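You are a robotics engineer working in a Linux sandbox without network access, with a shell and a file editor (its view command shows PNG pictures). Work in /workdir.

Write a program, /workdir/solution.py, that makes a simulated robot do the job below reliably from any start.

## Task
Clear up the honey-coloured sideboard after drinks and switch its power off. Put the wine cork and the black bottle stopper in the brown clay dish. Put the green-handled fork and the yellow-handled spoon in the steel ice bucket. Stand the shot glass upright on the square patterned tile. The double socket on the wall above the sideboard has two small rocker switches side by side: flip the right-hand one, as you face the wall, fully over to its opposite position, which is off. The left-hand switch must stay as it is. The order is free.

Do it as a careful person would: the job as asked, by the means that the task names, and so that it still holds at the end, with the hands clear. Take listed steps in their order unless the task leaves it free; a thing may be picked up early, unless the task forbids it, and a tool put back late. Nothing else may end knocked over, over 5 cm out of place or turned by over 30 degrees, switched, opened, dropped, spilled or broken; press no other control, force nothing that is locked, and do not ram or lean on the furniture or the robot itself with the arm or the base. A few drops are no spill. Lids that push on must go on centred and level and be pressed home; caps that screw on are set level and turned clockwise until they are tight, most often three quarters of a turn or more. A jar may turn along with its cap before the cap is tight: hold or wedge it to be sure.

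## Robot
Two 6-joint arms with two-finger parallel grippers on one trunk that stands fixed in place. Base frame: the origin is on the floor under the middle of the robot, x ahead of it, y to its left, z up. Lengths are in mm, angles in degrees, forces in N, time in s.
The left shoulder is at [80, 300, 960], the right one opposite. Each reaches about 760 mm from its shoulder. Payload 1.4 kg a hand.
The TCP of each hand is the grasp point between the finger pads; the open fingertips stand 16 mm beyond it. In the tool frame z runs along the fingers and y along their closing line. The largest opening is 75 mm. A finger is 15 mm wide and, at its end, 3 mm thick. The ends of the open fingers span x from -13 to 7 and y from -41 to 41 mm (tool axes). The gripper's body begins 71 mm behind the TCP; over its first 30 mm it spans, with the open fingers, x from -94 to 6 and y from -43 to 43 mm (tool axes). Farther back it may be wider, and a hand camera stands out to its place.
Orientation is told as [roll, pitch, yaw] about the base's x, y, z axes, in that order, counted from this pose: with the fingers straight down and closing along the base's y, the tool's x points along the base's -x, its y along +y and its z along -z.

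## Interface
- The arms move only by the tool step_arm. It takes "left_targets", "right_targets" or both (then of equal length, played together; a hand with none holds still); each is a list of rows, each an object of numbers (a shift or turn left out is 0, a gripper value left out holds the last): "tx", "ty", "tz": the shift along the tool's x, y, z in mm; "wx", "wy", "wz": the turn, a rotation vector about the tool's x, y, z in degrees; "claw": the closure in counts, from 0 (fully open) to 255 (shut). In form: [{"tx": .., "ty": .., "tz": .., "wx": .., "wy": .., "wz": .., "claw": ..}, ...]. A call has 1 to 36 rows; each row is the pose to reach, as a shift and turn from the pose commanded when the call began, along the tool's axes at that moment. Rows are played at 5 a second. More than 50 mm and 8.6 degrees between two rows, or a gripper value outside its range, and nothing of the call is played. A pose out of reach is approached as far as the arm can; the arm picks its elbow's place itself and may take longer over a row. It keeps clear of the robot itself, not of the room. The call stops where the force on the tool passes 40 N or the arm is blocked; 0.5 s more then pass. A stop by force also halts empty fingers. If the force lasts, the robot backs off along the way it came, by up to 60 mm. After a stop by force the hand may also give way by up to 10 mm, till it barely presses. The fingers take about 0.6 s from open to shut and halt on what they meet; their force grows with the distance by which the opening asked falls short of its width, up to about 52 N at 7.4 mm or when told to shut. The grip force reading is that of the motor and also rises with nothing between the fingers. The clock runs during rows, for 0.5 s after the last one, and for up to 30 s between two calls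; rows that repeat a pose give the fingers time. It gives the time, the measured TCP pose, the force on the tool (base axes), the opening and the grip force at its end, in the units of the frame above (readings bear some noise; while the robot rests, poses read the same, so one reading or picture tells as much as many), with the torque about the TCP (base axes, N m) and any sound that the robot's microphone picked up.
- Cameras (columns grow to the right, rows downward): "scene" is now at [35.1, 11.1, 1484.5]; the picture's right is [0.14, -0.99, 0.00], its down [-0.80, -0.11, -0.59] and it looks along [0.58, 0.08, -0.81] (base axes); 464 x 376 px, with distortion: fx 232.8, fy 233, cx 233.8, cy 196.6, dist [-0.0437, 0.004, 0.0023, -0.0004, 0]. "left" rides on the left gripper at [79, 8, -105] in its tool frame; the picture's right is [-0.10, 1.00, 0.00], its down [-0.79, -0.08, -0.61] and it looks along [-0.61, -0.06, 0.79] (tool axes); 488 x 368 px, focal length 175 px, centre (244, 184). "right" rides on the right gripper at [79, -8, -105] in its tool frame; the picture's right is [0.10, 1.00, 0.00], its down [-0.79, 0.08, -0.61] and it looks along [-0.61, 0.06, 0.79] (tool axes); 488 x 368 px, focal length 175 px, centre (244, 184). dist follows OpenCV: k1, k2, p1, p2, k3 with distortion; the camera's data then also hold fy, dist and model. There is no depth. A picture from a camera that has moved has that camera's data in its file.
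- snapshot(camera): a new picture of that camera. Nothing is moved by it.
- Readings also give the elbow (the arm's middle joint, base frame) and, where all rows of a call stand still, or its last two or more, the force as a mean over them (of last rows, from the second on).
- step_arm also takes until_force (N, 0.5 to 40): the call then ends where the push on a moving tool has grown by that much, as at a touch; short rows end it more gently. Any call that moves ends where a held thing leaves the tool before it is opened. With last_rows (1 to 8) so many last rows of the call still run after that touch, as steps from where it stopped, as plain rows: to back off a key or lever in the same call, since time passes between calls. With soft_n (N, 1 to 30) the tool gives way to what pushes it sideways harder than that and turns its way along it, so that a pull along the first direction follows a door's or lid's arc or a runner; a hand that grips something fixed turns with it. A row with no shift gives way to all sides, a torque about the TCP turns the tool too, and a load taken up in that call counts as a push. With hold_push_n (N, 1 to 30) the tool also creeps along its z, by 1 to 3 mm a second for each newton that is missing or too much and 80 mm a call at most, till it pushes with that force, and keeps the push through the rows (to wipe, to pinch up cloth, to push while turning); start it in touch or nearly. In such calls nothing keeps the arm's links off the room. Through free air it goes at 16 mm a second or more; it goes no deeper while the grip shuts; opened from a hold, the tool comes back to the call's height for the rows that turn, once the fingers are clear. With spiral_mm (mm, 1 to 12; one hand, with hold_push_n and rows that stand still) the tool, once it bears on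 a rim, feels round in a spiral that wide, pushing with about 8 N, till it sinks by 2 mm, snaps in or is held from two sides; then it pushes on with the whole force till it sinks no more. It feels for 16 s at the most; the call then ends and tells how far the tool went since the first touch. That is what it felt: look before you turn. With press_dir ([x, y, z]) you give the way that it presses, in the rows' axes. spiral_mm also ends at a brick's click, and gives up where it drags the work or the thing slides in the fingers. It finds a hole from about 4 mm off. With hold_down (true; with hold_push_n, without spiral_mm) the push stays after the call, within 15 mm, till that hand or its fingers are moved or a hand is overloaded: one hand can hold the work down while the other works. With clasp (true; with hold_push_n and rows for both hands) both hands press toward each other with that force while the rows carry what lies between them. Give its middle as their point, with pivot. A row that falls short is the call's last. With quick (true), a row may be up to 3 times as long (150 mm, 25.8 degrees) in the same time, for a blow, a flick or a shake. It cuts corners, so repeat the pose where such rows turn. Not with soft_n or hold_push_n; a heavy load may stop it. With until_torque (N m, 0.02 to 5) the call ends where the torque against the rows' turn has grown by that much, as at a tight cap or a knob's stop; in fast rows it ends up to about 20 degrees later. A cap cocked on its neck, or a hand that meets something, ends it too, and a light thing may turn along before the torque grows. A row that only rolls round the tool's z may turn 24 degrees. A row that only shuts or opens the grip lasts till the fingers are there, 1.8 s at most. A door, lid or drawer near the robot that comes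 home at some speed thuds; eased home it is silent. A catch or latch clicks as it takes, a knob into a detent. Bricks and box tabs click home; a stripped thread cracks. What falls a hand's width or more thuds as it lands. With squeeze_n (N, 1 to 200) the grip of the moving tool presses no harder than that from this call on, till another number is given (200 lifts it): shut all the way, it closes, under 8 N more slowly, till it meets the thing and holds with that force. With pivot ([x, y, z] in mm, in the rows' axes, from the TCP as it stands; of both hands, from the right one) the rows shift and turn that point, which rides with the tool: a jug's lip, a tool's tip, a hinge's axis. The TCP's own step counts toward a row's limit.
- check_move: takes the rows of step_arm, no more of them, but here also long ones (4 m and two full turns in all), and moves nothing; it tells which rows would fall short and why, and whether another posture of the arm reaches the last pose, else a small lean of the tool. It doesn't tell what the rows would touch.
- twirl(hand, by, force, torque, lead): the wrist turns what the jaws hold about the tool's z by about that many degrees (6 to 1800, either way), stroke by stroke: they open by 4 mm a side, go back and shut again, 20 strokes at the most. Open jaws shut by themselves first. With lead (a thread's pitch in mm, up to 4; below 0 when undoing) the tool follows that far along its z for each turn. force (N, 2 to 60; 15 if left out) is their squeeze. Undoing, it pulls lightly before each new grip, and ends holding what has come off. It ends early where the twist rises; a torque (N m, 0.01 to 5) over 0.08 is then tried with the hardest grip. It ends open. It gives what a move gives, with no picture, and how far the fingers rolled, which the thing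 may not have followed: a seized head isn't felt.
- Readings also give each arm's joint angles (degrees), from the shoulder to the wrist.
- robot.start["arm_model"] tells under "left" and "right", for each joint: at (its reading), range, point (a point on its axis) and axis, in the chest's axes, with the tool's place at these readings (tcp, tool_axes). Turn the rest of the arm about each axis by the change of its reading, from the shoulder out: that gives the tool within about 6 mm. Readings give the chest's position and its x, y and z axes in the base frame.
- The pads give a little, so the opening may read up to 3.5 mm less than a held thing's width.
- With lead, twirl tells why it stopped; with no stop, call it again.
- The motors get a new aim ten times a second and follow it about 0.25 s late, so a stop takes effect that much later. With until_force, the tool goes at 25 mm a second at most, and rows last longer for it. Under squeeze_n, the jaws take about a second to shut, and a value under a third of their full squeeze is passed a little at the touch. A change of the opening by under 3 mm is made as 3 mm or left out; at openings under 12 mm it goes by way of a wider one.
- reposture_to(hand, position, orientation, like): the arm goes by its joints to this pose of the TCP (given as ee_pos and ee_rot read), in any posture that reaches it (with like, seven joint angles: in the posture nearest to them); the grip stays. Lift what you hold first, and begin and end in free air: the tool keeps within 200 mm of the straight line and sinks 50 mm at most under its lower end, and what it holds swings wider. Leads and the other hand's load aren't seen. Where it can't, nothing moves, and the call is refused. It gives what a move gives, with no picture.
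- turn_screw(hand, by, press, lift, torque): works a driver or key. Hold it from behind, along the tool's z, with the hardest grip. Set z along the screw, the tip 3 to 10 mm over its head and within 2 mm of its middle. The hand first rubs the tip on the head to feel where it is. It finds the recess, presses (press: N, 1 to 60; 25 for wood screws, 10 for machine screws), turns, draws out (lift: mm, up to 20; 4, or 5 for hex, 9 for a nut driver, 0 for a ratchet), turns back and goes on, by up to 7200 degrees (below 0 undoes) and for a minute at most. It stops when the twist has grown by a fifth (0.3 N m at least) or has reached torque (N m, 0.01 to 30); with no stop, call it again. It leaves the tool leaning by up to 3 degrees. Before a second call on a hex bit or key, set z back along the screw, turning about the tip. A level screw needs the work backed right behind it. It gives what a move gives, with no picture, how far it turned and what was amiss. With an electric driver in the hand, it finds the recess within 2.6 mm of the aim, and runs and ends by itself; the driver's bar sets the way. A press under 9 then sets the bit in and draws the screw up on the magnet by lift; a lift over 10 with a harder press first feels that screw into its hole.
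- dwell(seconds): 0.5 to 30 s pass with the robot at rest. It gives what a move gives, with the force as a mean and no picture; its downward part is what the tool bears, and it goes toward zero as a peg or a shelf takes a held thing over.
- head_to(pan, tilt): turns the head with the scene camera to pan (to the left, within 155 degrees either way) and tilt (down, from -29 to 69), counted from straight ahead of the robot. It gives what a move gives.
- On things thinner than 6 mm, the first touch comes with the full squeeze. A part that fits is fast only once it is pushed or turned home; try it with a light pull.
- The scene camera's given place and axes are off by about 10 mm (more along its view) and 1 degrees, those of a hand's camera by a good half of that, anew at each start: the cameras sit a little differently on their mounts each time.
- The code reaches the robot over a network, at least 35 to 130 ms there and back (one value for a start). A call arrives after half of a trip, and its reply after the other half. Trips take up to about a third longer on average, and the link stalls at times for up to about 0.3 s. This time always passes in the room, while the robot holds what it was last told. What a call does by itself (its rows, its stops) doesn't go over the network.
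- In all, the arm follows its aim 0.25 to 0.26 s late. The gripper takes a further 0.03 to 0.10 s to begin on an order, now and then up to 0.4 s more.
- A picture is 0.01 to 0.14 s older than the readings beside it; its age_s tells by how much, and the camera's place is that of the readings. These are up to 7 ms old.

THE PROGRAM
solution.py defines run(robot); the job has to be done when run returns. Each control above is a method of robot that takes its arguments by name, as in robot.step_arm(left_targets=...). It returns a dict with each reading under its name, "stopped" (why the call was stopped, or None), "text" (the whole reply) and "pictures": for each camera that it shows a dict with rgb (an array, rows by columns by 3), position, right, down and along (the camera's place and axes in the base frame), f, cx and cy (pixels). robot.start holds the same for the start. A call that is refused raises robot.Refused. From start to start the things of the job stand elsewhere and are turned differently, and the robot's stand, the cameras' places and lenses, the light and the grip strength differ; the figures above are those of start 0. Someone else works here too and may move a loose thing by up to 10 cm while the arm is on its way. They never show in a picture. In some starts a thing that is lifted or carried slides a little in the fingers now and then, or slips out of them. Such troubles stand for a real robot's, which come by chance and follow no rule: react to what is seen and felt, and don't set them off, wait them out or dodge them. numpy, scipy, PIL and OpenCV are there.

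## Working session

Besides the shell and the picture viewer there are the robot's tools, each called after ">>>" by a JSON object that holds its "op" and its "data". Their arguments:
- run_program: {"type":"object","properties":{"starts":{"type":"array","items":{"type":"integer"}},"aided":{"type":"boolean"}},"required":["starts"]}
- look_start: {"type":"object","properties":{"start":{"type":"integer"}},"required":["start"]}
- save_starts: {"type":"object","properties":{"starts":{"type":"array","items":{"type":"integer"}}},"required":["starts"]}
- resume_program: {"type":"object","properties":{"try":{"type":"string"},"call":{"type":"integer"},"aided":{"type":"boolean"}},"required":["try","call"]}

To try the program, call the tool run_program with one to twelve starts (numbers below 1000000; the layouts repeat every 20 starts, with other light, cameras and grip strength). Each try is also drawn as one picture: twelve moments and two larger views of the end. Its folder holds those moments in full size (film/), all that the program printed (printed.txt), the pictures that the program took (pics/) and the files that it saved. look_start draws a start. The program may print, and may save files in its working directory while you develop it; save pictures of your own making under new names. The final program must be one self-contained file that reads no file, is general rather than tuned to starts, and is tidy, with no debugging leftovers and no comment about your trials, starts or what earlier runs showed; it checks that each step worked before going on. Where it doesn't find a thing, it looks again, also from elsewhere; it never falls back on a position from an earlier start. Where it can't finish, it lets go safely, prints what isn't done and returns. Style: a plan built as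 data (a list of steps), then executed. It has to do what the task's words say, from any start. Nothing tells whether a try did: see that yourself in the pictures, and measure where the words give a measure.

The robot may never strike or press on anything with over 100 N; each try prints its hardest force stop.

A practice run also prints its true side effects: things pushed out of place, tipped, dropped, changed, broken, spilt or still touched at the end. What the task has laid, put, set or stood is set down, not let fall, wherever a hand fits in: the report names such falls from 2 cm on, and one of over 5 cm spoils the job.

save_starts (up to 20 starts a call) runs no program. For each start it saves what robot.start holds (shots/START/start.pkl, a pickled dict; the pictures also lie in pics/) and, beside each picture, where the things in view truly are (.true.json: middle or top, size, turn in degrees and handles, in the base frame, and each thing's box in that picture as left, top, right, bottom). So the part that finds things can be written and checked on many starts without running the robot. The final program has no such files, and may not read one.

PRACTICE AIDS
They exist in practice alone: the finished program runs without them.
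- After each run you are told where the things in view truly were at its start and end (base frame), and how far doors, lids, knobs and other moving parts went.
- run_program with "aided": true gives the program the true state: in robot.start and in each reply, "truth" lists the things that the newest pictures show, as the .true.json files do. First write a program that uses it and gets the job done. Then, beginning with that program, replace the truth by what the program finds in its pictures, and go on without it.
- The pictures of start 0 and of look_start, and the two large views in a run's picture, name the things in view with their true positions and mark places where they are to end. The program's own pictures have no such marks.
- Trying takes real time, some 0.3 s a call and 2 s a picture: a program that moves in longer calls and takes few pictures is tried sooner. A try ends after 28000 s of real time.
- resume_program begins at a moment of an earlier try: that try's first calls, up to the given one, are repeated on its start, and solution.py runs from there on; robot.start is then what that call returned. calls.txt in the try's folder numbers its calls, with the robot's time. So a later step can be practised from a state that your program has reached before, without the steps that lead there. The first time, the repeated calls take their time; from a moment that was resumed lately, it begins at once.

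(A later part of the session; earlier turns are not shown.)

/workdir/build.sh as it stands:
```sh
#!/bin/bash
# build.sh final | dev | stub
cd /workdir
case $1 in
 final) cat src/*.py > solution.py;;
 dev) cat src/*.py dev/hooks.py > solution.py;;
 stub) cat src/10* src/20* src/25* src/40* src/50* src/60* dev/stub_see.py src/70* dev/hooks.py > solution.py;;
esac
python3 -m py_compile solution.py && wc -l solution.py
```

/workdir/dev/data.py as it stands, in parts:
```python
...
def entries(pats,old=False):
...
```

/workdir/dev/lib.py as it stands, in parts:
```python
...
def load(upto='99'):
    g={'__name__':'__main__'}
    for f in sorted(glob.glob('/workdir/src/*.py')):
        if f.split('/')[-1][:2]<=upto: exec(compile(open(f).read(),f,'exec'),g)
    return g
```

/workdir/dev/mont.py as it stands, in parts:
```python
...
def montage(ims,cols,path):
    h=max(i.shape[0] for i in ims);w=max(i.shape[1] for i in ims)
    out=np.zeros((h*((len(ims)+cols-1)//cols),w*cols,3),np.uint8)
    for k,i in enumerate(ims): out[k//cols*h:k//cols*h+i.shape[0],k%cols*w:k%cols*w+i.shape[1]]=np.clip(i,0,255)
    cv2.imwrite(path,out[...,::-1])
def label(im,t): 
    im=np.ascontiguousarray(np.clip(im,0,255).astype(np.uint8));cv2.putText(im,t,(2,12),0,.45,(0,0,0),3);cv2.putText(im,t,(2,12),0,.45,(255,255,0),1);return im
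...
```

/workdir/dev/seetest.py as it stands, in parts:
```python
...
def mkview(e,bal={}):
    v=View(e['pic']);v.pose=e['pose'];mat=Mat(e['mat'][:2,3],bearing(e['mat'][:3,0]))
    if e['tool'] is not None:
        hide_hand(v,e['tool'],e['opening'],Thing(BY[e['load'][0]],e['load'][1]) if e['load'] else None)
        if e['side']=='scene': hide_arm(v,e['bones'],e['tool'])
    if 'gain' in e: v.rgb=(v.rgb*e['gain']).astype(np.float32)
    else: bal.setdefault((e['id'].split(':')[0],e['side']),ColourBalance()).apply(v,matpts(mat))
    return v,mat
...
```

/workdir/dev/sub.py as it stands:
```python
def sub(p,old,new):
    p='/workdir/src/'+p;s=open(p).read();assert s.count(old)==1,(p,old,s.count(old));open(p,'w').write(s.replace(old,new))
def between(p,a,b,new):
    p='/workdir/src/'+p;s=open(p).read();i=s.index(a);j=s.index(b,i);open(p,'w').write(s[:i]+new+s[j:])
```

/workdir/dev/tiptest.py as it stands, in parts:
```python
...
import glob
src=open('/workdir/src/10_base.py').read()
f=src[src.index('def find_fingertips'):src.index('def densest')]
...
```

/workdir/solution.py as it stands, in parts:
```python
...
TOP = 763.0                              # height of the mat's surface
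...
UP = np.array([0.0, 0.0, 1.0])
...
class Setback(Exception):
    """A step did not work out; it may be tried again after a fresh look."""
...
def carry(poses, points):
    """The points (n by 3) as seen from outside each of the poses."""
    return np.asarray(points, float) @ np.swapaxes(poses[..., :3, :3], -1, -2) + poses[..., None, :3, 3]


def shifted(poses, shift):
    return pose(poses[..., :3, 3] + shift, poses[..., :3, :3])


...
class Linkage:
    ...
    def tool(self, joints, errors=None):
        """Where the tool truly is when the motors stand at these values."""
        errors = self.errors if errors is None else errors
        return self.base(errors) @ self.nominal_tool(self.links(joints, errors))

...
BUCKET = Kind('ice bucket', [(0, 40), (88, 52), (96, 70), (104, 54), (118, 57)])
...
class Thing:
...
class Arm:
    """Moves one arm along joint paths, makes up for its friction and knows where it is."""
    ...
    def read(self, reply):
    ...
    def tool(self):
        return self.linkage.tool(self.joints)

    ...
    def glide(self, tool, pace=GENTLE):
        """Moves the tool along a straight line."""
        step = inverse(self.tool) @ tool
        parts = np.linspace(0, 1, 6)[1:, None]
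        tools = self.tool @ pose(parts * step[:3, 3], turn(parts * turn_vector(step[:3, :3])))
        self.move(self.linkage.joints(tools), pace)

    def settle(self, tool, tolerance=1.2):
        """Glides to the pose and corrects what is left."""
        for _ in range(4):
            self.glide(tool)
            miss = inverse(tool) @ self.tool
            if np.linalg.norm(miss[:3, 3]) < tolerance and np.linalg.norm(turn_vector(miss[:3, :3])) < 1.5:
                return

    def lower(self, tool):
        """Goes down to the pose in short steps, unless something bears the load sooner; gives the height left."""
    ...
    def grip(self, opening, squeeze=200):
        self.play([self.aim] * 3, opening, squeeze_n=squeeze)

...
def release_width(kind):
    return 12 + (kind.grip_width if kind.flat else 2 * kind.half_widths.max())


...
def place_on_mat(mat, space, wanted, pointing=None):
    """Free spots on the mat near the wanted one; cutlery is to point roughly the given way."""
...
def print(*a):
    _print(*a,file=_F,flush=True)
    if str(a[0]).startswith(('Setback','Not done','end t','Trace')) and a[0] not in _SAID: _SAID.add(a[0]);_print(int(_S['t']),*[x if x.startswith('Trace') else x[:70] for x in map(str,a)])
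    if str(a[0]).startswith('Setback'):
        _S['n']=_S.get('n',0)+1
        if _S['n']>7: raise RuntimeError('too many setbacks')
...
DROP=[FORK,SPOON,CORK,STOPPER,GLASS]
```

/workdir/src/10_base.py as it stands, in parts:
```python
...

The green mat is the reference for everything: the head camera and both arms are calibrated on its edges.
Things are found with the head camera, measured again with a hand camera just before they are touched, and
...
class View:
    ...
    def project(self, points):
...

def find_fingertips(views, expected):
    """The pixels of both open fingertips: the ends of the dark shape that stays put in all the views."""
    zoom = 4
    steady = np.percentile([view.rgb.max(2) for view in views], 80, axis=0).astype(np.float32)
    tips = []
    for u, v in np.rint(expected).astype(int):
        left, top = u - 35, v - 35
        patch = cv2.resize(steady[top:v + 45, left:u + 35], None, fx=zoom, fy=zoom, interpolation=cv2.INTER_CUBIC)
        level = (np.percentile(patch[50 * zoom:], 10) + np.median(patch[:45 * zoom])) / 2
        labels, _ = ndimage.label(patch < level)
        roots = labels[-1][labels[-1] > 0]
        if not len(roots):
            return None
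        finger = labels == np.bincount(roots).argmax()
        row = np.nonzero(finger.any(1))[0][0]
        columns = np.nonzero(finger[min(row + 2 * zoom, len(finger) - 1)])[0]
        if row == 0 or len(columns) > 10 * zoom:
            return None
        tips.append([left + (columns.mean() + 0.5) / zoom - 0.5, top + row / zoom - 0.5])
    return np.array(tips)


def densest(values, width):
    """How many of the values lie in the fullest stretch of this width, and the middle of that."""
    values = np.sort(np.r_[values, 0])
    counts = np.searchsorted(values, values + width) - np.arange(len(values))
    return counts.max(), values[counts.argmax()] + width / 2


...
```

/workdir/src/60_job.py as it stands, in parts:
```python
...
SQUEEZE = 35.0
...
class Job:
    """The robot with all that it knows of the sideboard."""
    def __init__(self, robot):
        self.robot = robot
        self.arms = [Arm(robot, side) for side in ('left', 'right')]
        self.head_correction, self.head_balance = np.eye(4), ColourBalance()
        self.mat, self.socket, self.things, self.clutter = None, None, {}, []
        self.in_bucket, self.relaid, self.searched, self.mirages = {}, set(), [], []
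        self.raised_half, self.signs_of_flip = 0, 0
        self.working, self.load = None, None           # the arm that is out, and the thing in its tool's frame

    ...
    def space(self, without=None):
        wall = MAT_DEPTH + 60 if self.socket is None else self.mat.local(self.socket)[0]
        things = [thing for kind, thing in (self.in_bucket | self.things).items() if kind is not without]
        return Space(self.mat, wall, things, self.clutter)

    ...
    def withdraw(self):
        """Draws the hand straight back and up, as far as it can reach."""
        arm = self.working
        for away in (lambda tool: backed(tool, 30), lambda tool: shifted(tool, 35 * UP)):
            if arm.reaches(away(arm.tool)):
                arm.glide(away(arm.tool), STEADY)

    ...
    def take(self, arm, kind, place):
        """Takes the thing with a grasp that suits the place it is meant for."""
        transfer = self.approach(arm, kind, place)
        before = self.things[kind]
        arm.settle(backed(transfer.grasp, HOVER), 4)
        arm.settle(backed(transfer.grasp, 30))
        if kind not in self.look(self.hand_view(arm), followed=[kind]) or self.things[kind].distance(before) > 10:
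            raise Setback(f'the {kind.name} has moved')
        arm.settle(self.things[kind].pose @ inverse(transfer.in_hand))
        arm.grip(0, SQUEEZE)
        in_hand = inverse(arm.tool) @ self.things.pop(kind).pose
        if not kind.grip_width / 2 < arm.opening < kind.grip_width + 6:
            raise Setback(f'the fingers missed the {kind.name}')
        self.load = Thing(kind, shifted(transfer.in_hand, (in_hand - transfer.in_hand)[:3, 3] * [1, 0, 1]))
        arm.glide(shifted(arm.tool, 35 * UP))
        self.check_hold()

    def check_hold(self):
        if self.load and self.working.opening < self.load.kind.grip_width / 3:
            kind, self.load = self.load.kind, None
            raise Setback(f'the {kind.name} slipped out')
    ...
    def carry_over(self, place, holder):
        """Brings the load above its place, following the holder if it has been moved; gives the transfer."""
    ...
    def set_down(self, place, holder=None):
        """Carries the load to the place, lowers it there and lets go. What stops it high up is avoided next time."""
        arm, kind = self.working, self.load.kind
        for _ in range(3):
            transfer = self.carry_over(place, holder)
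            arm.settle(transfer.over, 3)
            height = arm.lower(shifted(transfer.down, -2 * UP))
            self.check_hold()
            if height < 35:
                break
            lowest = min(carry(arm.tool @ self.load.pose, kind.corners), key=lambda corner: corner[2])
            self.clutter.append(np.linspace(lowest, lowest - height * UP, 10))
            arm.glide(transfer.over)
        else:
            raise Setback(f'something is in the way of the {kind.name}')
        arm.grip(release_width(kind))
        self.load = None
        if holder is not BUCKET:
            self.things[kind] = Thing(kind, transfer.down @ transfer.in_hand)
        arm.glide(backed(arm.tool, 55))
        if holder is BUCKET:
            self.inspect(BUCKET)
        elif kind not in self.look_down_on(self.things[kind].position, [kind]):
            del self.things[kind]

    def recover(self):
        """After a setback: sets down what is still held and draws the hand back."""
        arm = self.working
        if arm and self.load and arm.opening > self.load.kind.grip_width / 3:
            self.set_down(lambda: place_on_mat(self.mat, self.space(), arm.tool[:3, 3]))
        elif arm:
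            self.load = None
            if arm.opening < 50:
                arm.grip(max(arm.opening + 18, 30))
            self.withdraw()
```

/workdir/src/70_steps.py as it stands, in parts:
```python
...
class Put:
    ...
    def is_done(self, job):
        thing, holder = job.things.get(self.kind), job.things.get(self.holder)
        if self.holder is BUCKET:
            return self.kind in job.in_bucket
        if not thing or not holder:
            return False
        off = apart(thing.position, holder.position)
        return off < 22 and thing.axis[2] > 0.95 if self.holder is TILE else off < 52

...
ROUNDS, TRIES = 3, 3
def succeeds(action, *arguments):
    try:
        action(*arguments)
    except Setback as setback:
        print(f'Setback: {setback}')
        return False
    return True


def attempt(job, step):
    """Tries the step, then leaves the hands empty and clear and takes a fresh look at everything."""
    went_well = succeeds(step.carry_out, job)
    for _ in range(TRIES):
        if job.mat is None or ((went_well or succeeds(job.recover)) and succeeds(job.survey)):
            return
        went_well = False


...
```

View /workdir/view/m.png

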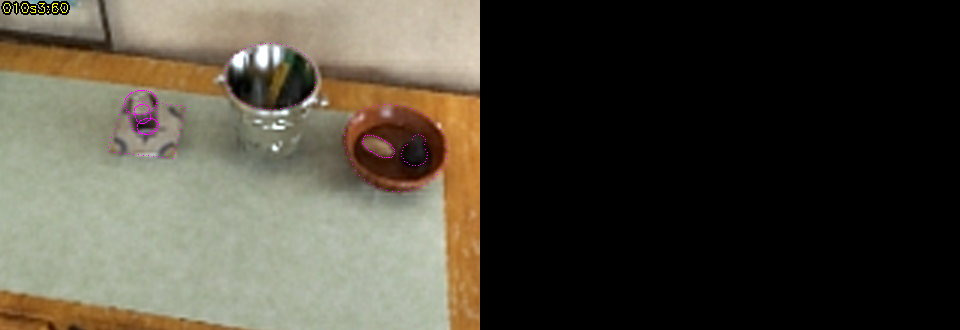

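```bash
cd /workdir; for r in 010 011 013 014 017 018; do for d in runs/${r}_*; do f=$d/debug.txt; [ -f $f ] || f=$d/printed.txt; grep -h "Setback" $f | sed "s/^/${d#runs/} /" ; done; done | sed 's/_start/s/; s/Setback: //' | cut -c1-90; grep -B12 -A8 -i "spoon" runs/018_start178/debug.txt | sed -n '/take spoon/,$p' | head -40 | cut -c1-130
```

```text
010s3 the left arm stopped: stopped in row 8 (left hand): the held thing left the tool; th
010s6 no way to take the spoon
010s8 no way to take the spoon
010s8 no way to take the spoon
010s8 no way to take the spoon
010s8 no way to take the spoon
010s8 no way to take the spoon
010s8 no way to take the spoon
011s10 the bottle stopper does not stay put
011s12 the shot glass has moved
011s4 the fork has moved
011s9 the right arm cannot reach
011s9 the right arm stopped: stopped in row 3 (right hand): the force on the tool passed i
013s13 the right arm stopped: stopped in row 4 (right hand): the force on the tool passed 
013s18 the fork has moved
014s102 the spoon has moved
014s105 the right arm stopped: stopped in row 3 (right hand): the force on the tool passed
014s108 the switch is out of reach
014s108 the switch is out of reach
014s108 the switch is out of reach
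014s108 the switch is out of reach
014s108 the switch is out of reach
014s108 the switch is out of reach
014s108 the switch is out of reach
014s108 the switch is out of reach
014s108 the switch is out of reach
017s142 the ice bucket is not where it was
017s142 the ice bucket is not where it was
017s142 the ice bucket is not where it was
017s142 the ice bucket is not where it was
017s142 the ice bucket is not where it was
017s142 the ice bucket is not where it was
017s142 no way to take the bottle stopper
017s142 no way to take the bottle stopper
017s142     raise Setback(f'no way to take the {self.kind.name}')
017s142 <run_path>.no way to take the bottle stopper
017s142     print(f'{setback}')
018s164 the fork has moved
018s178 the left arm stopped: stopped in row 7 (left hand): the held thing left the tool; 
164 take spoon left [469.5  52.1 767.5]
  183 #28 left poon -0,0  in: fork
  190 #29 left poon -1,1  in: fork
  197 grip 0 -> 12.9 33.6 at [449.4   9.3 782.1] tilt 10.0
199 set_down spoon ice bucket
  STOP stopped in row 7 (left hand): the held thing left the tool; the commanded pose is now the measured one
Setback: the left arm stopped: stopped in row 7 (left hand): the held thing left the tool; the commanded pose is now the measured 
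  204 grip 30 -> 30.1 0.0 at [455.3  27.4 897.8] tilt 18.0
206 survey
  214 #30 scene dish 2,0 | cket 4,2 | tile 4,2 | pper -1,3 | poon 2,4 | cork 1,2 | lass 1,1  in: fork
214 take spoon left [464.1  24.1 767.5]
  236 #31 left pper 0,1 | poon -0,-1  in: fork
  243 #32 left pper 1,2 | poon 1,0  in: fork
  settle miss [ 0.8 -0.2  2.6] [ 0.2  0.4 -0.1]
  251 grip 0 -> 12.9 33.1 at [463.5  23.6 781.3] tilt 31.0
253 set_down spoon mat
  lower left 8.4 [2.4 0.4 9.1] open 12.9
  278 grip 26 -> 25.9 0.0 at [374.1 -65.4 788.6] tilt 31.0
280 lookout [374.9 -63.9 767.5]
  288 #33 left dish 2,2 | poon 1,1 | cork 3,-2  in: fork
288 survey
  295 #34 scene dish 3,-0 | cket 3,3 | tile 4,2 | pper -0,2 | poon 2,1 | cork 1,1 | lass 1,1  in: fork
295 take spoon right [379.5 -63.1 767.5]
  331 #35 right pper -1,1 | poon 1,1 | cork 3,-1  in: fork
  settle miss [0.5 1.7 1.3] [ 0.2 -0.4  0.2]
  345 #36 right poon 1,-1 | cork 3,-2  in: fork
  settle miss [-2.4 -1.   0.1] [-0.2  0.4 -0.1]
  352 grip 0 -> 12.9 33.5 at [422.  -40.2 781.8] tilt 15.0
354 set_down spoon ice bucket
  359 #37 scene  MISSING ice bucket in: fork
  lower left -3.5 [-1.  -0.4 -3.2] open 12.9
  377 grip 26 -> 26.2 0.1 at [592.6  23.1 883.5] tilt 75.0
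379 lookout [588.2  -1.1 881. ]
  385 #38 right cket -0,1 | pper 2,1  in: fork spoon
385 survey
  394 #39 scene dish 3,-0 | cket 3,2 | tile 3,2 | pper 0,2 | cork 1,1 | lass 1,1  in: fork spoon
394 take bottle stopper right [466.4 -55.9 783. ]
  404 #40 right pper -1,2 | cork 1,2  in: fork spoon
  settle miss [-2.  -1.  -1.7] [ 0.2  0.2 -0. ]
  412 #41 right pper 0,-0 | cork 2,-0  in: fork spoon
```

```bash
cd /workdir/dev; python3 - <<'E'
from sub import *
sub('60_job.py',"""        self.in_bucket, self.relaid, self.searched, self.mirages = {}, set(), [], []
""","""        self.in_bucket, self.relaid, self.searched, self.mirages = {}, set(), [], []
        self.lifted = set()                            # the kinds that were taken and have not been set down since
""")
sub('60_job.py',"""        arm.glide(shifted(arm.tool, 35 * UP))
        self.check_hold()

    def check_hold(self):
        if self.load and self.working.opening < self.load.kind.grip_width / 3:
""","""        self.lifted.add(kind)
        arm.glide(shifted(arm.tool, 35 * UP))
        self.check_hold()

    def is_holding(self):
        return bool(self.load) and self.working.opening > self.load.kind.grip_width / 3

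    def lowest_point(self):
        corners = carry(self.working.tool @ self.load.pose, self.load.kind.corners)
        return corners[corners[:, 2].argmin()]

    def check_hold(self):
        if self.load and not self.is_holding():
""")
between('60_job.py',"""        for _ in range(3):
            transfer = self.carry_over(place, holder)""","""        if holder is not BUCKET:
            self.things[kind] = Thing(kind, transfer.down""","""        for attempt in range(3):
            transfer = self.carry_over(place, holder)
            arm.settle(transfer.over, 3)
            height = arm.lower(shifted(transfer.down, -2 * UP))
            self.check_hold()
            if height < 35 or (attempt and holder is None):
                break
            self.clutter.append(self.lowest_point() - np.linspace(0, height * UP, 10))
            arm.glide(transfer.over)
        else:
            raise Setback(f'something is in the way of the {kind.name}')
        arm.grip(release_width(kind))
        self.load = None
        self.lifted.remove(kind)
""")
s=open('/workdir/src/60_job.py').read();i=s.index("    def recover(self):")
open('/workdir/src/60_job.py','w').write(s[:i]+'''    def recover(self):
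        """After a setback: sets what is still held down on a free spot and draws the hand back."""
        if self.is_holding():
            self.set_down(lambda: place_on_mat(self.mat, self.space(), self.working.tool[:3, 3]))
        else:
            self.let_go()

    def let_go(self):
        """Lowers what is still held onto whatever is below it, opens the hand and draws it back."""
        arm = self.working
        if self.is_holding():
            arm.lower(shifted(arm.tool, (TOP - self.lowest_point()[2]) * UP))
        self.load = None
        if arm:
            if arm.opening < 50:
                arm.grip(max(arm.opening + 18, 30))
            self.withdraw()
''')
sub('70_steps.py',"""        if not thing or not holder:
            return False
""","""        if not thing or not holder or self.kind in job.lifted:
            return False
""")
sub('70_steps.py',"""    for _ in range(TRIES):
        if job.mat is None or ((went_well or succeeds(job.recover)) and succeeds(job.survey)):
""","""    for remedy in (job.recover, job.recover, job.let_go):
        if job.mat is None or ((went_well or succeeds(remedy)) and succeeds(job.survey)):
""")
E
cd ..; cat > dev/drop2.py <<'E'

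# ======== DEV ONLY: lets go of things above their holder
_DROPPED=set();_lower=Arm.lower;_S['n']=-10;_sd=Job.set_down
def _s(job,place,holder=None):
    _S['job']=job;_S['holder']=holder;return _sd(job,place,holder)
Job.set_down=_s
def _l(arm,tool):
    job=_S['job']
    if _S['holder'] and job.load.kind not in _DROPPED and job.load.kind in DROP:
        _DROPPED.add(job.load.kind);arm.glide(shifted(arm.tool,15*UP));print('  DROP',job.load.kind.name,(arm.tool@job.load.pose)[:3,3])
        arm.grip(arm.opening+25);arm.grip(0,SQUEEZE);raise Setback('dropped')
    return _lower(arm,tool)
Arm.lower=_l
E
./build.sh dev; (cat dev/drop2.py; echo "DROP=[CORK,STOPPER]; PLAN=[s for s in PLAN if not isinstance(s,SwitchOff) and getattr(s,'holder',DISH) is DISH]") >> solution.py
```

```text
2013 solution.py
```

>>> {"op": "run_program", "data": {"starts": [193,371,397,355], "aided": true}}

```text
start 193: the program ran to its end; ended at 297 s after 152 calls; force stops 0; side effects: wine cork was dropped, not set down; bottle stopper was dropped, not set down; wine cork was let fall 6 cm into its place; bottle stopper was let fall 6 cm into its place; picture: runs/025_start193/film.png
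truly, at the start (base frame, mm): wine cork middle [450.0, -168.0, 774.0], turned 0.0 degrees; clay cazuela middle [587.0, -125.0, 780.0], turned -3.0 degrees; bottle stopper middle [475.0, -56.0, 783.0], turned -36.0 degrees; tapas fork middle [365.0, -52.0, 767.0], turned -108.0 degrees; ice bucket middle [552.0, 87.0, 822.0], turned 9.0 degrees; coffee spoon middle [430.0, 102.0, 767.0], turned 90.0 degrees; shot glass middle [408.0, 226.0, 791.0], turned -29.0 degrees; tile coaster middle [571.0, 249.0, 767.0], turned -140.0 degrees; fourth socket switch middle [729.0, -165.0, 1067.0], turned to 7.0 degrees (shut -7.0, open 7.0); third socket switch middle [729.0, -135.0, 1067.0], turned to -7.0 degrees (shut -7.0, open 7.0); green table protector middle [476.0, 407.0, 761.0], turned 0.0 degrees; bar drawer middle [458.0, 430.0, 623.0], slid to 0.0 (shut 0.0, open 291.0); red painted cup middle [595.0, 532.0, 813.0], turned 0.0 degrees; ceramic globe lantern middle [525.0, 637.0, 868.0], turned 0.0 degrees; citronella candle middle [378.0, 677.0, 816.0], turned 0.0 degrees; picnic drawer middle [458.0, 20.0, 623.0], slid to 0.0 (shut 0.0, open 291.0)
truly, at the end (base frame, mm): wine cork middle [579.0, -147.0, 780.0], turned -30.0 degrees; clay cazuela middle [587.0, -125.0, 780.0], turned -3.0 degrees; bottle stopper middle [594.0, -96.0, 789.0], turned -39.0 degrees; tapas fork middle [365.0, -52.0, 767.0], turned -108.0 degrees; ice bucket middle [552.0, 87.0, 822.0], turned 9.0 degrees; coffee spoon middle [430.0, 102.0, 767.0], turned 90.0 degrees; shot glass middle [408.0, 226.0, 791.0], turned -29.0 degrees; tile coaster middle [571.0, 249.0, 767.0], turned -140.0 degrees; fourth socket switch middle [729.0, -165.0, 1067.0], turned to 7.0 degrees (shut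 -7.0, open 7.0); third socket switch middle [729.0, -135.0, 1067.0], turned to -7.0 degrees (shut -7.0, open 7.0); citronella candle middle [378.0, 677.0, 816.0], turned 0.0 degrees; ceramic globe lantern middle [525.0, 637.0, 868.0], turned 0.0 degrees; green table protector middle [476.0, 407.0, 761.0], turned 0.0 degrees
truly, parts that move: fourth socket switch turns from -7 (shut) to 7 (open) degrees: 7 at the start, 7 to 7 on the way, 7 at the end; third socket switch turns from -7 (shut) to 7 (open) degrees: -7 at the start, -7 to -7 on the way, -7 at the end; bar drawer slides from 0 (shut) to 291 (open) mm: 0 at the start, 0 to 0 on the way, 0 at the end; picnic drawer slides from 0 (shut) to 291 (open) mm: 0 at the start, 0 to 0 on the way, 0 at the end
130 Setback: dropped
297 end t 297.0 cpu 44

start 371: the program ran to its end; ended at 263 s after 126 calls; force stops 0; side effects: bottle stopper was let fall 4 cm into its place; picture: runs/025_start371/film.png
truly, at the start (base frame, mm): wine cork middle [518.0, -170.0, 774.0], turned -57.0 degrees; clay cazuela middle [622.0, -167.0, 780.0], turned -92.0 degrees; bottle stopper middle [461.0, -142.0, 783.0], turned -126.0 degrees; tapas fork middle [409.0, -36.0, 767.0], turned 67.0 degrees; ice bucket middle [631.0, 62.0, 822.0], turned -174.0 degrees; coffee spoon middle [480.0, 49.0, 767.0], turned 90.0 degrees; shot glass middle [421.0, 257.0, 791.0], turned 70.0 degrees; tile coaster middle [534.0, 261.0, 767.0], turned 26.0 degrees; fourth socket switch middle [779.0, -215.0, 1067.0], turned to 7.0 degrees (shut -7.0, open 7.0); third socket switch middle [779.0, -185.0, 1067.0], turned to -7.0 degrees (shut -7.0, open 7.0); green table protector middle [526.0, 354.0, 761.0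], turned 0.0 degrees; bar drawer middle [508.0, 380.0, 623.0], slid to 0.0 (shut 0.0, open 291.0); red painted cup middle [645.0, 479.0, 813.0], turned 0.0 degrees; citronella candle middle [428.0, 624.0, 816.0], turned 0.0 degrees; ceramic globe lantern middle [575.0, 584.0, 868.0], turned 0.0 degrees; picnic drawer middle [508.0, -30.0, 623.0], slid to 0.0 (shut 0.0, open 291.0)
truly, at the end (base frame, mm): wine cork middle [619.0, -196.0, 780.0], turned 30.0 degrees; clay cazuela middle [622.0, -167.0, 780.0], turned -91.0 degrees; bottle stopper middle [618.0, -122.0, 794.0], turned -146.0 degrees; tapas fork middle [409.0, -36.0, 767.0], turned 67.0 degrees; ice bucket middle [631.0, 62.0, 822.0], turned -174.0 degrees; coffee spoon middle [480.0, 49.0, 767.0], turned 90.0 degrees; shot glass middle [421.0, 257.0, 791.0], turned 70.0 degrees; tile coaster middle [534.0, 261.0, 767.0], turned 26.0 degrees; third socket switch middle [779.0, -185.0, 1067.0], turned to -7.0 degrees (shut -7.0, open 7.0); citronella candle middle [428.0, 624.0, 816.0], turned 0.0 degrees; ceramic globe lantern middle [575.0, 584.0, 868.0], turned 0.0 degrees
truly, parts that move: fourth socket switch turns from -7 (shut) to 7 (open) degrees: 7 at the start, 7 to 7 on the way, 7 at the end; third socket switch turns from -7 (shut) to 7 (open) degrees: -7 at the start, -7 to -7 on the way, -7 at the end; bar drawer slides from 0 (shut) to 291 (open) mm: 0 at the start, 0 to 0 on the way, 0 at the end; picnic drawer slides from 0 (shut) to 291 (open) mm: 0 at the start, 0 to 0 on the way, 0 at the end
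125 Setback: dropped
135 Setback: no way to take the bottle stopper
241 Not done: put the bottle stopper in the clay dish
241 end t 241.7 cpu 66

start 397: the program ran to its end; ended at 289 s after 143 calls; force stops 0; side effects: wine cork was dropped, not set down; wine cork was let fall 5 cm into its place; bottle stopper was let fall 5 cm into its place; picture: runs/025_start397/film.png
truly, at the start (base frame, mm): wine cork middle [482.0, -54.0, 774.0], turned -127.0 degrees; clay cazuela middle [590.0, -75.0, 780.0], turned 0.0 degrees; bottle stopper middle [384.0, -112.0, 783.0], turned 141.0 degrees; tapas fork middle [396.0, 111.0, 767.0], turned -111.0 degrees; ice bucket middle [567.0, 92.0, 822.0], turned -95.0 degrees; coffee spoon middle [463.0, 120.0, 767.0], turned -86.0 degrees; shot glass middle [430.0, 245.0, 791.0], turned 0.0 degrees; tile coaster middle [550.0, 295.0, 767.0], turned 0.0 degrees; fourth socket switch middle [729.0, -365.0, 1067.0], turned to 7.0 degrees (shut -7.0, open 7.0); third socket switch middle [729.0, -335.0, 1067.0], turned to -7.0 degrees (shut -7.0, open 7.0); green table protector middle [476.0, 460.0, 761.0], turned 0.0 degrees; bar drawer middle [458.0, 230.0, 623.0], slid to 0.0 (shut 0.0, open 291.0); picnic drawer middle [458.0, -180.0, 623.0], slid to 0.0 (shut 0.0, open 291.0); red painted cup middle [595.0, 585.0, 813.0], turned 0.0 degrees; ceramic globe lantern middle [525.0, 690.0, 868.0], turned 0.0 degrees; cutlery drawer middle [458.0, 640.0, 623.0], slid to 0.0 (shut 0.0, open 291.0)
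truly, at the end (base frame, mm): wine cork middle [587.0, -51.0, 780.0], turned 164.0 degrees; clay cazuela middle [590.0, -75.0, 780.0], turned 0.0 degrees; bottle stopper middle [589.0, -100.0, 789.0], turned 125.0 degrees; tapas fork middle [396.0, 111.0, 767.0], turned -111.0 degrees; ice bucket middle [567.0, 92.0, 822.0], turned -95.0 degrees; coffee spoon middle [463.0, 120.0, 767.0], turned -86.0 degrees; shot glass middle [430.0, 245.0, 791.0], turned 0.0 degrees; tile coaster middle [550.0, 295.0, 767.0], turned 0.0 degrees; fourth socket switch middle [729.0, -365.0, 1067.0], turned to 7.0 degrees (shut -7.0, open 7.0); third socket switch middle [729.0, -335.0, 1067.0], turned to -7.0 degrees (shut -7.0, open 7.0); citronella candle middle [378.0, 730.0, 816.0], turned 0.0 degrees; green table protector middle [476.0, 460.0, 761.0], turned 0.0 degrees; ceramic globe lantern middle [525.0, 690.0, 868.0], turned 0.0 degrees
truly, parts that move: fourth socket switch turns from -7 (shut) to 7 (open) degrees: 7 at the start, 7 to 7 on the way, 7 at the end; third socket switch turns from -7 (shut) to 7 (open) degrees: -7 at the start, -7 to -7 on the way, -7 at the end; bar drawer slides from 0 (shut) to 291 (open) mm: 0 at the start, 0 to 0 on the way, 0 at the end; picnic drawer slides from 0 (shut) to 291 (open) mm: 0 at the start, 0 to 0 on the way, 0 at the end; cutlery drawer slides from 0 (shut) to 291 (open) mm: 0 at the start, 0 to 0 on the way, 0 at the end; picnic cupboard bolt slides from 0 (shut) to 24 (open) mm: 0 at the start, 0 to 0 on the way, 0 at the end
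127 Setback: dropped
252 Setback: no way to take the wine cork
263 Not done: put the wine cork in the clay dish
263 end t 263.6 cpu 65

start 355: the program ran to its end; ended at 388 s after 189 calls; force stops 0; side effects: bottle stopper was dropped, not set down; wine cork was let fall 5 cm into its place; bottle stopper was let fall 6 cm into its place; picture: runs/025_start355/film.png
truly, at the start (base frame, mm): wine cork middle [450.0, -324.0, 774.0], turned 0.0 degrees; clay cazuela middle [590.0, -284.0, 780.0], turned 0.0 degrees; bottle stopper middle [463.0, -202.0, 783.0], turned 45.0 degrees; tapas fork middle [422.0, -77.0, 767.0], turned -80.0 degrees; ice bucket middle [553.0, -98.0, 822.0], turned 4.0 degrees; coffee spoon middle [370.0, -143.0, 767.0], turned 88.0 degrees; shot glass middle [499.0, 17.0, 791.0], turned 14.0 degrees; tile coaster middle [465.0, 134.0, 767.0], turned -15.0 degrees; fourth socket switch middle [729.0, -265.0, 1067.0], turned to 7.0 degrees (shut -7.0, open 7.0); third socket switch middle [729.0, -235.0, 1067.0], turned to -7.0 degrees (shut -7.0, open 7.0); green table protector middle [476.0, 251.0, 761.0], turned 0.0 degrees; ceramic globe lantern middle [525.0, 481.0, 868.0], turned 0.0 degrees; red painted cup middle [595.0, 376.0, 813.0], turned 0.0 degrees; citronella candle middle [378.0, 521.0, 816.0], turned 0.0 degrees; bar drawer middle [458.0, 330.0, 623.0], slid to 0.0 (shut 0.0, open 291.0); picnic drawer middle [458.0, -80.0, 623.0], slid to 0.0 (shut 0.0, open 291.0)
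truly, at the end (base frame, mm): wine cork middle [585.0, -310.0, 780.0], turned 14.0 degrees; clay cazuela middle [590.0, -284.0, 780.0], turned 0.0 degrees; bottle stopper middle [591.0, -261.0, 789.0], turned 30.0 degrees; tapas fork middle [422.0, -77.0, 767.0], turned -80.0 degrees; ice bucket middle [553.0, -98.0, 822.0], turned 4.0 degrees; coffee spoon middle [370.0, -143.0, 767.0], turned 89.0 degrees; shot glass middle [499.0, 17.0, 791.0], turned 14.0 degrees; tile coaster middle [465.0, 134.0, 767.0], turned -15.0 degrees; fourth socket switch middle [729.0, -265.0, 1067.0], turned to 7.0 degrees (shut -7.0, open 7.0); third socket switch middle [729.0, -235.0, 1067.0], turned to -7.0 degrees (shut -7.0, open 7.0); citronella candle middle [378.0, 521.0, 816.0], turned 0.0 degrees; copper wine rack middle [505.0, 668.0, 945.0], turned 18.0 degrees; ceramic globe lantern middle [525.0, 481.0, 868.0], turned 0.0 degrees; crianza wine bottle middle [482.0, 661.0, 949.0], turned 22.0 degrees; garnacha wine bottle middle [482.0, 661.0, 859.0], turned 23.0 degrees
truly, parts that move: fourth socket switch turns from -7 (shut) to 7 (open) degrees: 7 at the start, 7 to 7 on the way, 7 at the end; third socket switch turns from -7 (shut) to 7 (open) degrees: -7 at the start, -7 to -7 on the way, -7 at the end; bar drawer slides from 0 (shut) to 291 (open) mm: 0 at the start, 0 to 0 on the way, 0 at the end; picnic drawer slides from 0 (shut) to 291 (open) mm: 0 at the start, 0 to 0 on the way, 0 at the end
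122 Setback: dropped
235 Setback: the wine cork has moved
252 Setback: no way to take the wine cork
361 Setback: the wine cork is not where it was
388 Not done: put the wine cork in the clay dish
388 end t 388.0 cpu 78
```

```bash
cd /workdir; sed -n '/cal right/,$p' runs/025_start193/debug.txt | grep -v "scene\|survey\|lookout" | cut -c1-120 | head -60; grep "cal " runs/025_start*/debug.txt | cut -c10-150
```

```text
83 cal right 40 tips True [ 3.3 -1.2  1.   3.3 -0.4  0.3  2.3 -1.2 10.1] res [0.5 1.3 2.4]
91 take bottle stopper right [458.6 -53.5 783. ]
  102 #22 right dish -2,-1 | pper -1,-1 | fork 1,1 | poon 1,-0 | cork 1,1  in:
  110 #23 right pper -2,-2 | poon 1,-1  in:
  118 grip 0 -> 11.3 26.9 at [453.8 -59.7 798.9] tilt 22.0
120 set_down bottle stopper clay dish
  124 #24 right dish -0,0  in:
  DROP bottle stopper [572.4 -96.2 853.9]
  128 grip 36 -> 36.3 0.0 at [567.9 -98.8 869.7] tilt 23.0
  131 grip 0 -> 0.0 22.2 at [567.8 -98.8 869.9] tilt 23.0
Setback: dropped
  132 grip 30 -> 30.0 0.1 at [567.8 -98.7 869.9] tilt 23.0
142 take bottle stopper right [573.8 -98.5 789. ]
  152 #26 right dish -2,-0 | pper 0,-0  in:
  158 #27 right dish -1,-1 | pper -0,-1  in:
  162 grip 0 -> 11.4 26.7 at [ 568.6 -100.9  803.3] tilt 23.0
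163 set_down bottle stopper clay dish
  166 #28 right dish 5,3  in:
  lower left 1.7 [2.1 0.5 3.1] open 11.4
  179 grip 46 -> 46.4 0.0 at [576.1 -96.6 804.3] tilt 23.0
  186 #29 right dish -0,1 | pper 2,-1  in:
193 take wine cork right [ 435.6 -166.5  774. ]
  202 #31 right fork 1,-1 | cork 1,-0  in:
  209 #32 right cork 2,0  in:
  216 grip 0 -> 20.0 28.8 at [ 429.6 -167.9  780.1] tilt 22.0
217 set_down wine cork clay dish
  222 #33 right dish 2,3  in:
  DROP wine cork [ 575.6 -146.2  842.7]
  227 grip 45 -> 45.0 0.1 at [ 573.7 -152.8  848.9] tilt 23.0
  230 grip 0 -> 0.0 10.3 at [ 572.2 -153.2  844.7] tilt 23.0
Setback: dropped
  231 grip 30 -> 30.0 0.1 at [ 573.5 -152.5  848.5] tilt 23.0
239 take wine cork right [ 572. -154.  780.]
  250 #35 right dish 0,-1 | pper 1,2 | cork 1,1  in:
  settle miss [-0.1 -0.9  1.5] [0.1 0.3 0. ]
  258 #36 right dish 0,-1 | cork 2,6  in:
  267 grip 0 -> 20.0 32.2 at [ 567.1 -154.7  792.2] tilt 25.0
268 set_down wine cork clay dish
  274 #37 right dish -1,2 | pper 1,1  in:
  lower left -0.9 [-1.4 -0.2  0.4] open 20.0
  285 grip 34 -> 34.0 0.1 at [ 562.1 -146.1  789.1] tilt 22.0
  290 #38 right pper 2,4 | cork 1,3  in:
end t 297.0 cpu 44
start193/debug.txt:44 cal left 40 tips True [ 2.5 -0.6 -0.9 -4.4  3.7  0.1  0.5  5.8  4.2] res [0.4 1.4 3.2]
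start193/debug.txt:83 cal right 40 tips True [ 3.3 -1.2  1.   3.3 -0.4  0.3  2.3 -1.2 10.1] res [0.5 1.3 2.4]
start355/debug.txt:43 cal left 40 tips False [-0.8  0.5  0.3 -5.1 -6.6  0.9 -4.7  5.7  5.2] res [0.4 1.  4.1]
start355/debug.txt:82 cal right 36 tips True [ -0.9   2.6  -1.1   6.4 -12.7   1.    4.6  -2.4   6.1] res [0.2 0.8 1.2]
start371/debug.txt:43 cal left 44 tips True [ 3.1  0.1  0.6 37.4 10.9 -0.6 -3.5  1.8 -4.2] res [0.5 1.3 3.3]
start371/debug.txt:81 cal right 40 tips True [ 2.3 -0.3 -1.2 37.7  7.9  0.9  3.6 -2.   5.2] res [0.4 1.6 2.9]
start397/debug.txt:42 cal left 40 tips True [  3.2  -1.4   0.8  35.7 -17.9  -0.3  -1.8   5.2  10.2] res [0.4 1.2 3. ]
start397/debug.txt:80 cal right 40 tips True [  0.5  -1.4  -0.4  27.7 -19.8  -0.2   1.3   1.9   9.5] res [0.3 1.2 1.6]
```

```bash
cd /workdir/dev; export OMP_NUM_THREADS=1 OPENBLAS_NUM_THREADS=1; python3 - <<'E'
from sub import *
sub('60_job.py',"""        self.lifted = set()                            # the kinds that were taken and have not been set down since
""","")
sub('60_job.py',"""        self.lifted.add(kind)
""","")
sub('60_job.py',"""        self.lifted.remove(kind)
""","")
sub('70_steps.py'," or self.kind in job.lifted","")
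E
grep -c "tips False" ../runs/*/debug.txt | grep -v ":0"; cat ../src/20_kin.py | sed -n 1,60p; cat > t52.py <<'E'
from seetest import *
ims=[]
for r,side in (('025_start355','left'),('025_start193','left'),('025_start355','right')):
    E=[e for e in entries([r]) if e['side']==side][:8];V=[mkview(e)[0] for e in E]
    st=np.percentile([v.rgb.max(2) for v in V],80,axis=0).astype(np.float32)
    ims.append(cv2.resize(np.dstack([st]*3)[120:240,170:330],None,fx=2,fy=2,interpolation=cv2.INTER_CUBIC))
montage(ims,3,'/workdir/view/m.png')
E
python3 t52.py
```

```text
../runs/007_start7/debug.txt:1
../runs/009_start7/debug.txt:1
../runs/010_start7/debug.txt:1
../runs/025_start355/debug.txt:1


# ---------------------------------------------------------------- the arm's model

class Linkage:
    """Kinematics of one arm, with the errors of its readings as learnt from its camera.

    Joint values are, in this order: swing, shoulder, elbow, wrist pitch, wrist yaw and roll.
    """

    JOINTS = [0, 1, 3, 4, 5, 6]
    SIGHTED_TIPS = np.array([[6.0, -39.3, 15.5], [6.0, 39.3, 15.5]])
    FLEX = np.array([0, 0.06, 0.04, 0.29, 0.1, 0])        # degrees per N m
    BASE_SAG = np.array([0, -0.76, 0])
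    LONG_SPAN = 435.0                                     # from shoulder to wrist; beyond it the arm may fall short
    # Expected sizes of the errors: joint zeros, base shift, base turn, camera shift, camera turn, stretch.
    SPREAD = np.array([0.3, 0.3, 0.3, 3, 2.5, 3.5, 20, 15, 3, 0.25, 0.25, 1, 4, 4, 10, 0.5, 0.5, 0.5, 0.02])

    def __init__(self, start, side):
        model = start['arm_model'][side]
        chest = pose(start['chest position'], squared_up(np.array(start['chest axes']).T))
        points = carry(chest, model['point'])[self.JOINTS]
        axes = unit(np.array(model['axis'])[self.JOINTS] @ chest[:3, :3].T)
        tool = chest @ pose(model['tcp'], squared_up(np.array(model['tool_axes']).T))
        wrist = points[5] + axes[5] * ((points[4] - points[5]) @ axes[5])
        self.shoulder = np.array([points[0, 0], points[0, 1], points[1, 2]])
        self.offset = np.linalg.norm(points[1] - self.shoulder)
        self.upper, self.fore, self.link = np.linalg.norm(np.diff([*points[1:4], wrist], axis=0), axis=1)
        self.wrist_in_tool = carry(inverse(tool), [wrist])[0]
        now = self.nominal_joints(tool)
        frames = about(2, now[0])
        signs = np.sign(np.sum(axes * [UP, *[frames[:, 1]] * 3, frames[:, 0], tool[:3, 2]], 1))
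        ends = now[:, None] + signs[:, None] * (np.array(model['range']) - np.c_[model['at']])[self.JOINTS]
        self.low, self.high = ends.min(1), ends.max(1)
        self.stated_mount = inverse(tool) @ View(start['pictures'][side]).stated
        self.errors = np.zeros(len(self.SPREAD))
        self.sightings, self.tips = [], None

    def nominal_joints(self, tools):
        """Joint values for tool poses by the maker's model; NaN where the arm is too short."""
        wrist = tools[..., :3, 3] + tools[..., :3, :3] @ self.wrist_in_tool - self.shoulder
        swing = bearing(wrist)
        axes = about(2, -swing) @ tools[..., :3, :3]
        lean = np.arctan2(axes[..., 0, 2], -axes[..., 2, 2])
        yaw = np.degrees(np.arcsin(np.clip(axes[..., 1, 2], -1, 1)))
        out = np.hypot(wrist[..., 0], wrist[..., 1]) - self.offset - self.link * np.sin(lean)
        rise = wrist[..., 2] + self.link * np.cos(lean)
        cosine = (out ** 2 + rise ** 2 - self.upper ** 2 - self.fore ** 2) / (2 * self.upper * self.fore)
        elbow = np.arccos(np.where(np.abs(cosine) <= 1, cosine, np.nan))
        shoulder = np.arctan2(out, rise) - np.arctan2(self.fore * np.sin(elbow), self.upper + self.fore * cosine)
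        rest = FINGERS_DOWN @ about(0, -yaw) @ about(1, np.degrees(lean)) @ axes
        pitches = np.degrees([shoulder, elbow, np.pi - lean - shoulder - elbow])
        return np.stack([swing, *pitches, yaw, bearing(rest[..., 0])], -1)

    def skeleton(self, joints):
        """Shoulder, elbow and wrist pitch joint (..., 3, 3), and the tool pose, by the maker's model."""
        swing = about(2, joints[..., 0])
        pitches = np.radians(np.cumsum(joints[..., 1:4], -1))
        links = np.stack([np.sin(pitches), 0 * pitches, np.cos(pitches)], -1)
        links = links * [[self.upper], [self.fore], [self.link]]
```

View /workdir/view/m.png

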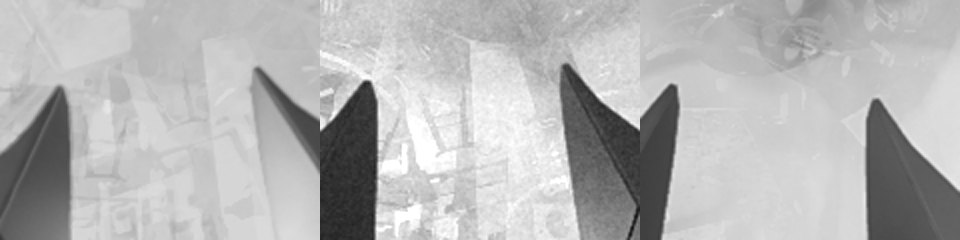

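```bash
cd /workdir/dev; export OMP_NUM_THREADS=1 OPENBLAS_NUM_THREADS=1; cat > t53.py <<'E'
from seetest import *
import inspect
src=open('/workdir/src/10_base.py').read();src=src[src.index('def find_fingertips'):src.index('def densest')]
F={}
for p in(80,65,50):
    g=dict(G);exec(src.replace(', 80,',f', {p},'),g);F[p]=g['find_fingertips']
TI=np.array([[6.0, -39.3, 15.5], [6.0, 39.3, 15.5]]);n=0
for f in sorted(glob.glob('/workdir/runs/0[012]*/log.pkl')):
    r=f.split('/')[-2]
    if r<'010': continue
    L=list(entries([r]))
    for side in('left','right'):
        E=[e for e in L if e['side']==side and not e['calibrated']][:8]
        if len(E)<5: continue
        V=[mkview(e)[0] for e in E];ex=V[0].project(carry(E[0]['tool'],TI));T={p:F[p](V,ex) for p in F};n+=1
        d={p:None if T[p] is None else (T[p]-(T[65] if T[65] is not None else ex)).round(1).ravel().tolist() for p in F}
        if any(x is None or np.abs(x).max()>1.3 for x in d.values()): print(r,side,d)
print(n)
E
python3 t53.py
```

```text
010_start7 right {80: [-0.1, 0.0, -14.1, 0.0], 65: [0.0, 0.0, 0.0, 0.0], 50: None}
017_start147 right {80: [-0.1, 0.2, -0.1, 0.0], 65: [0.0, 0.0, 0.0, 0.0], 50: None}
019_start187 right {80: [0.1, 0.0, -0.1, 0.0], 65: [0.0, 0.0, 0.0, 0.0], 50: None}
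025_start355 left {80: None, 65: [0.0, 0.0, 0.0, 0.0], 50: [0.0, 0.0, 0.1, 0.0]}
025_start397 right {80: [0.0, 0.0, 0.0, 0.0], 65: [0.0, 0.0, 0.0, 0.0], 50: [0.0, 0.0, -1.0, -3.8]}
110
```

```bash
cd /workdir/dev; export OMP_NUM_THREADS=1 OPENBLAS_NUM_THREADS=1; cat > t52.py <<'E'
exec(open('t53.py').read().split('for f in sorted')[0])
ims=[]
E=[e for e in entries(['010_start7']) if e['side']=='right'][:8];V=[mkview(e)[0] for e in E];ex=V[0].project(carry(E[0]['tool'],TI))
for p in(80,65,50):
    st=np.percentile([v.rgb.max(2) for v in V],p,axis=0).astype(np.float32);T=F[p](V,ex);print(T,ex)
    im=cv2.resize(np.dstack([st]*3)[120:240,160:320],None,fx=2,fy=2,interpolation=cv2.INTER_CUBIC)
    if T is not None:
        for t in T: cv2.circle(im,tuple(((t-[160,120]+.5)*2).astype(int).tolist()),2,(255,0,0),-1)
    ims.append(im)
montage(ims,3,'/workdir/view/m.png')
E
python3 t52.py
```

```text
[[197.38 163.75]
 [291.88 172.5 ]] [[195.86 159.93]
 [293.45 167.97]]
[[197.5  163.75]
 [305.98 172.5 ]] [[195.86 159.93]
 [293.45 167.97]]
None [[195.86 159.93]
 [293.45 167.97]]
```

View /workdir/view/m.png

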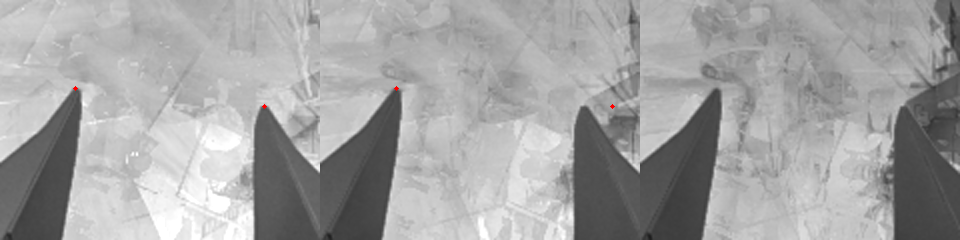

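```bash
cd /workdir/dev; export OMP_NUM_THREADS=1 OPENBLAS_NUM_THREADS=1; python3 - <<'E'
from sub import *
between('10_base.py',"def find_fingertips","def densest",'''def dark_tip(brightness, near):
    """The pixel where a dark, pointed shape that comes from below ends, or None."""
    zoom = 4
    left, top = np.rint(near).astype(int) - 35
    patch = cv2.resize(brightness[top:top + 80, left:left + 70], None, fx=zoom, fy=zoom, interpolation=cv2.INTER_CUBIC)
    level = (np.percentile(patch[50 * zoom:], 10) + np.median(patch[:45 * zoom])) / 2
    labels, _ = ndimage.label(patch < level)
    roots = labels[-1][labels[-1] > 0]
    if not len(roots):
        return None
    shape = labels == np.bincount(roots).argmax()
    row = np.nonzero(shape.any(1))[0][0]
    columns = np.nonzero(shape[min(row + 2 * zoom, len(shape) - 1)])[0]
    if row == 0 or len(columns) > 10 * zoom:
        return None
    return left + (columns.mean() + 0.5) / zoom - 0.5, top + row / zoom - 0.5


def find_fingertips(views, expected):
    """The pixels of both open fingertips, or None: the ends of the dark shapes that stay put in all the views."""
    for percentile in (80, 65):
        steady = np.percentile([view.rgb.max(2) for view in views], percentile, axis=0).astype(np.float32)
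        tips = [dark_tip(steady, near) for near in expected]
        if all(tips):
            return np.array(tips)
    return None


''')
E
cat > t53.py <<'E'
from seetest import *
TI=np.array([[6.0, -39.3, 15.5], [6.0, 39.3, 15.5]]);o=[]
for f in sorted(glob.glob('/workdir/runs/0[012]*/log.pkl')):
    r=f.split('/')[-2]
    if r<'010': continue
    L=list(entries([r]))
    for side in('left','right'):
        E=[e for e in L if e['side']==side and not e['calibrated']][:8]
        if len(E)<5: continue
        V=[mkview(e)[0] for e in E];ex=V[0].project(carry(E[0]['tool'],TI));T=find_fingertips(V,ex)
        o.append((r,side,np.nan if T is None else np.linalg.norm(T[0]-T[1])/np.linalg.norm(ex[0]-ex[1]),np.nan if T is None else np.diff((T-ex)[:,1])[0]))
A=np.array([x[2:] for x in o]);print(len(o),np.isnan(A).sum(),np.nanpercentile(A,[0,2,50,98,100],axis=0).round(2).T)
E
python3 t53.py; cd ..; ./build.sh dev
```

```text
110 0 [[ 0.88  0.91  1.02  1.11  1.11]
 [-2.22 -1.62 -0.22  1.61  1.82]]
2016 solution.py
```

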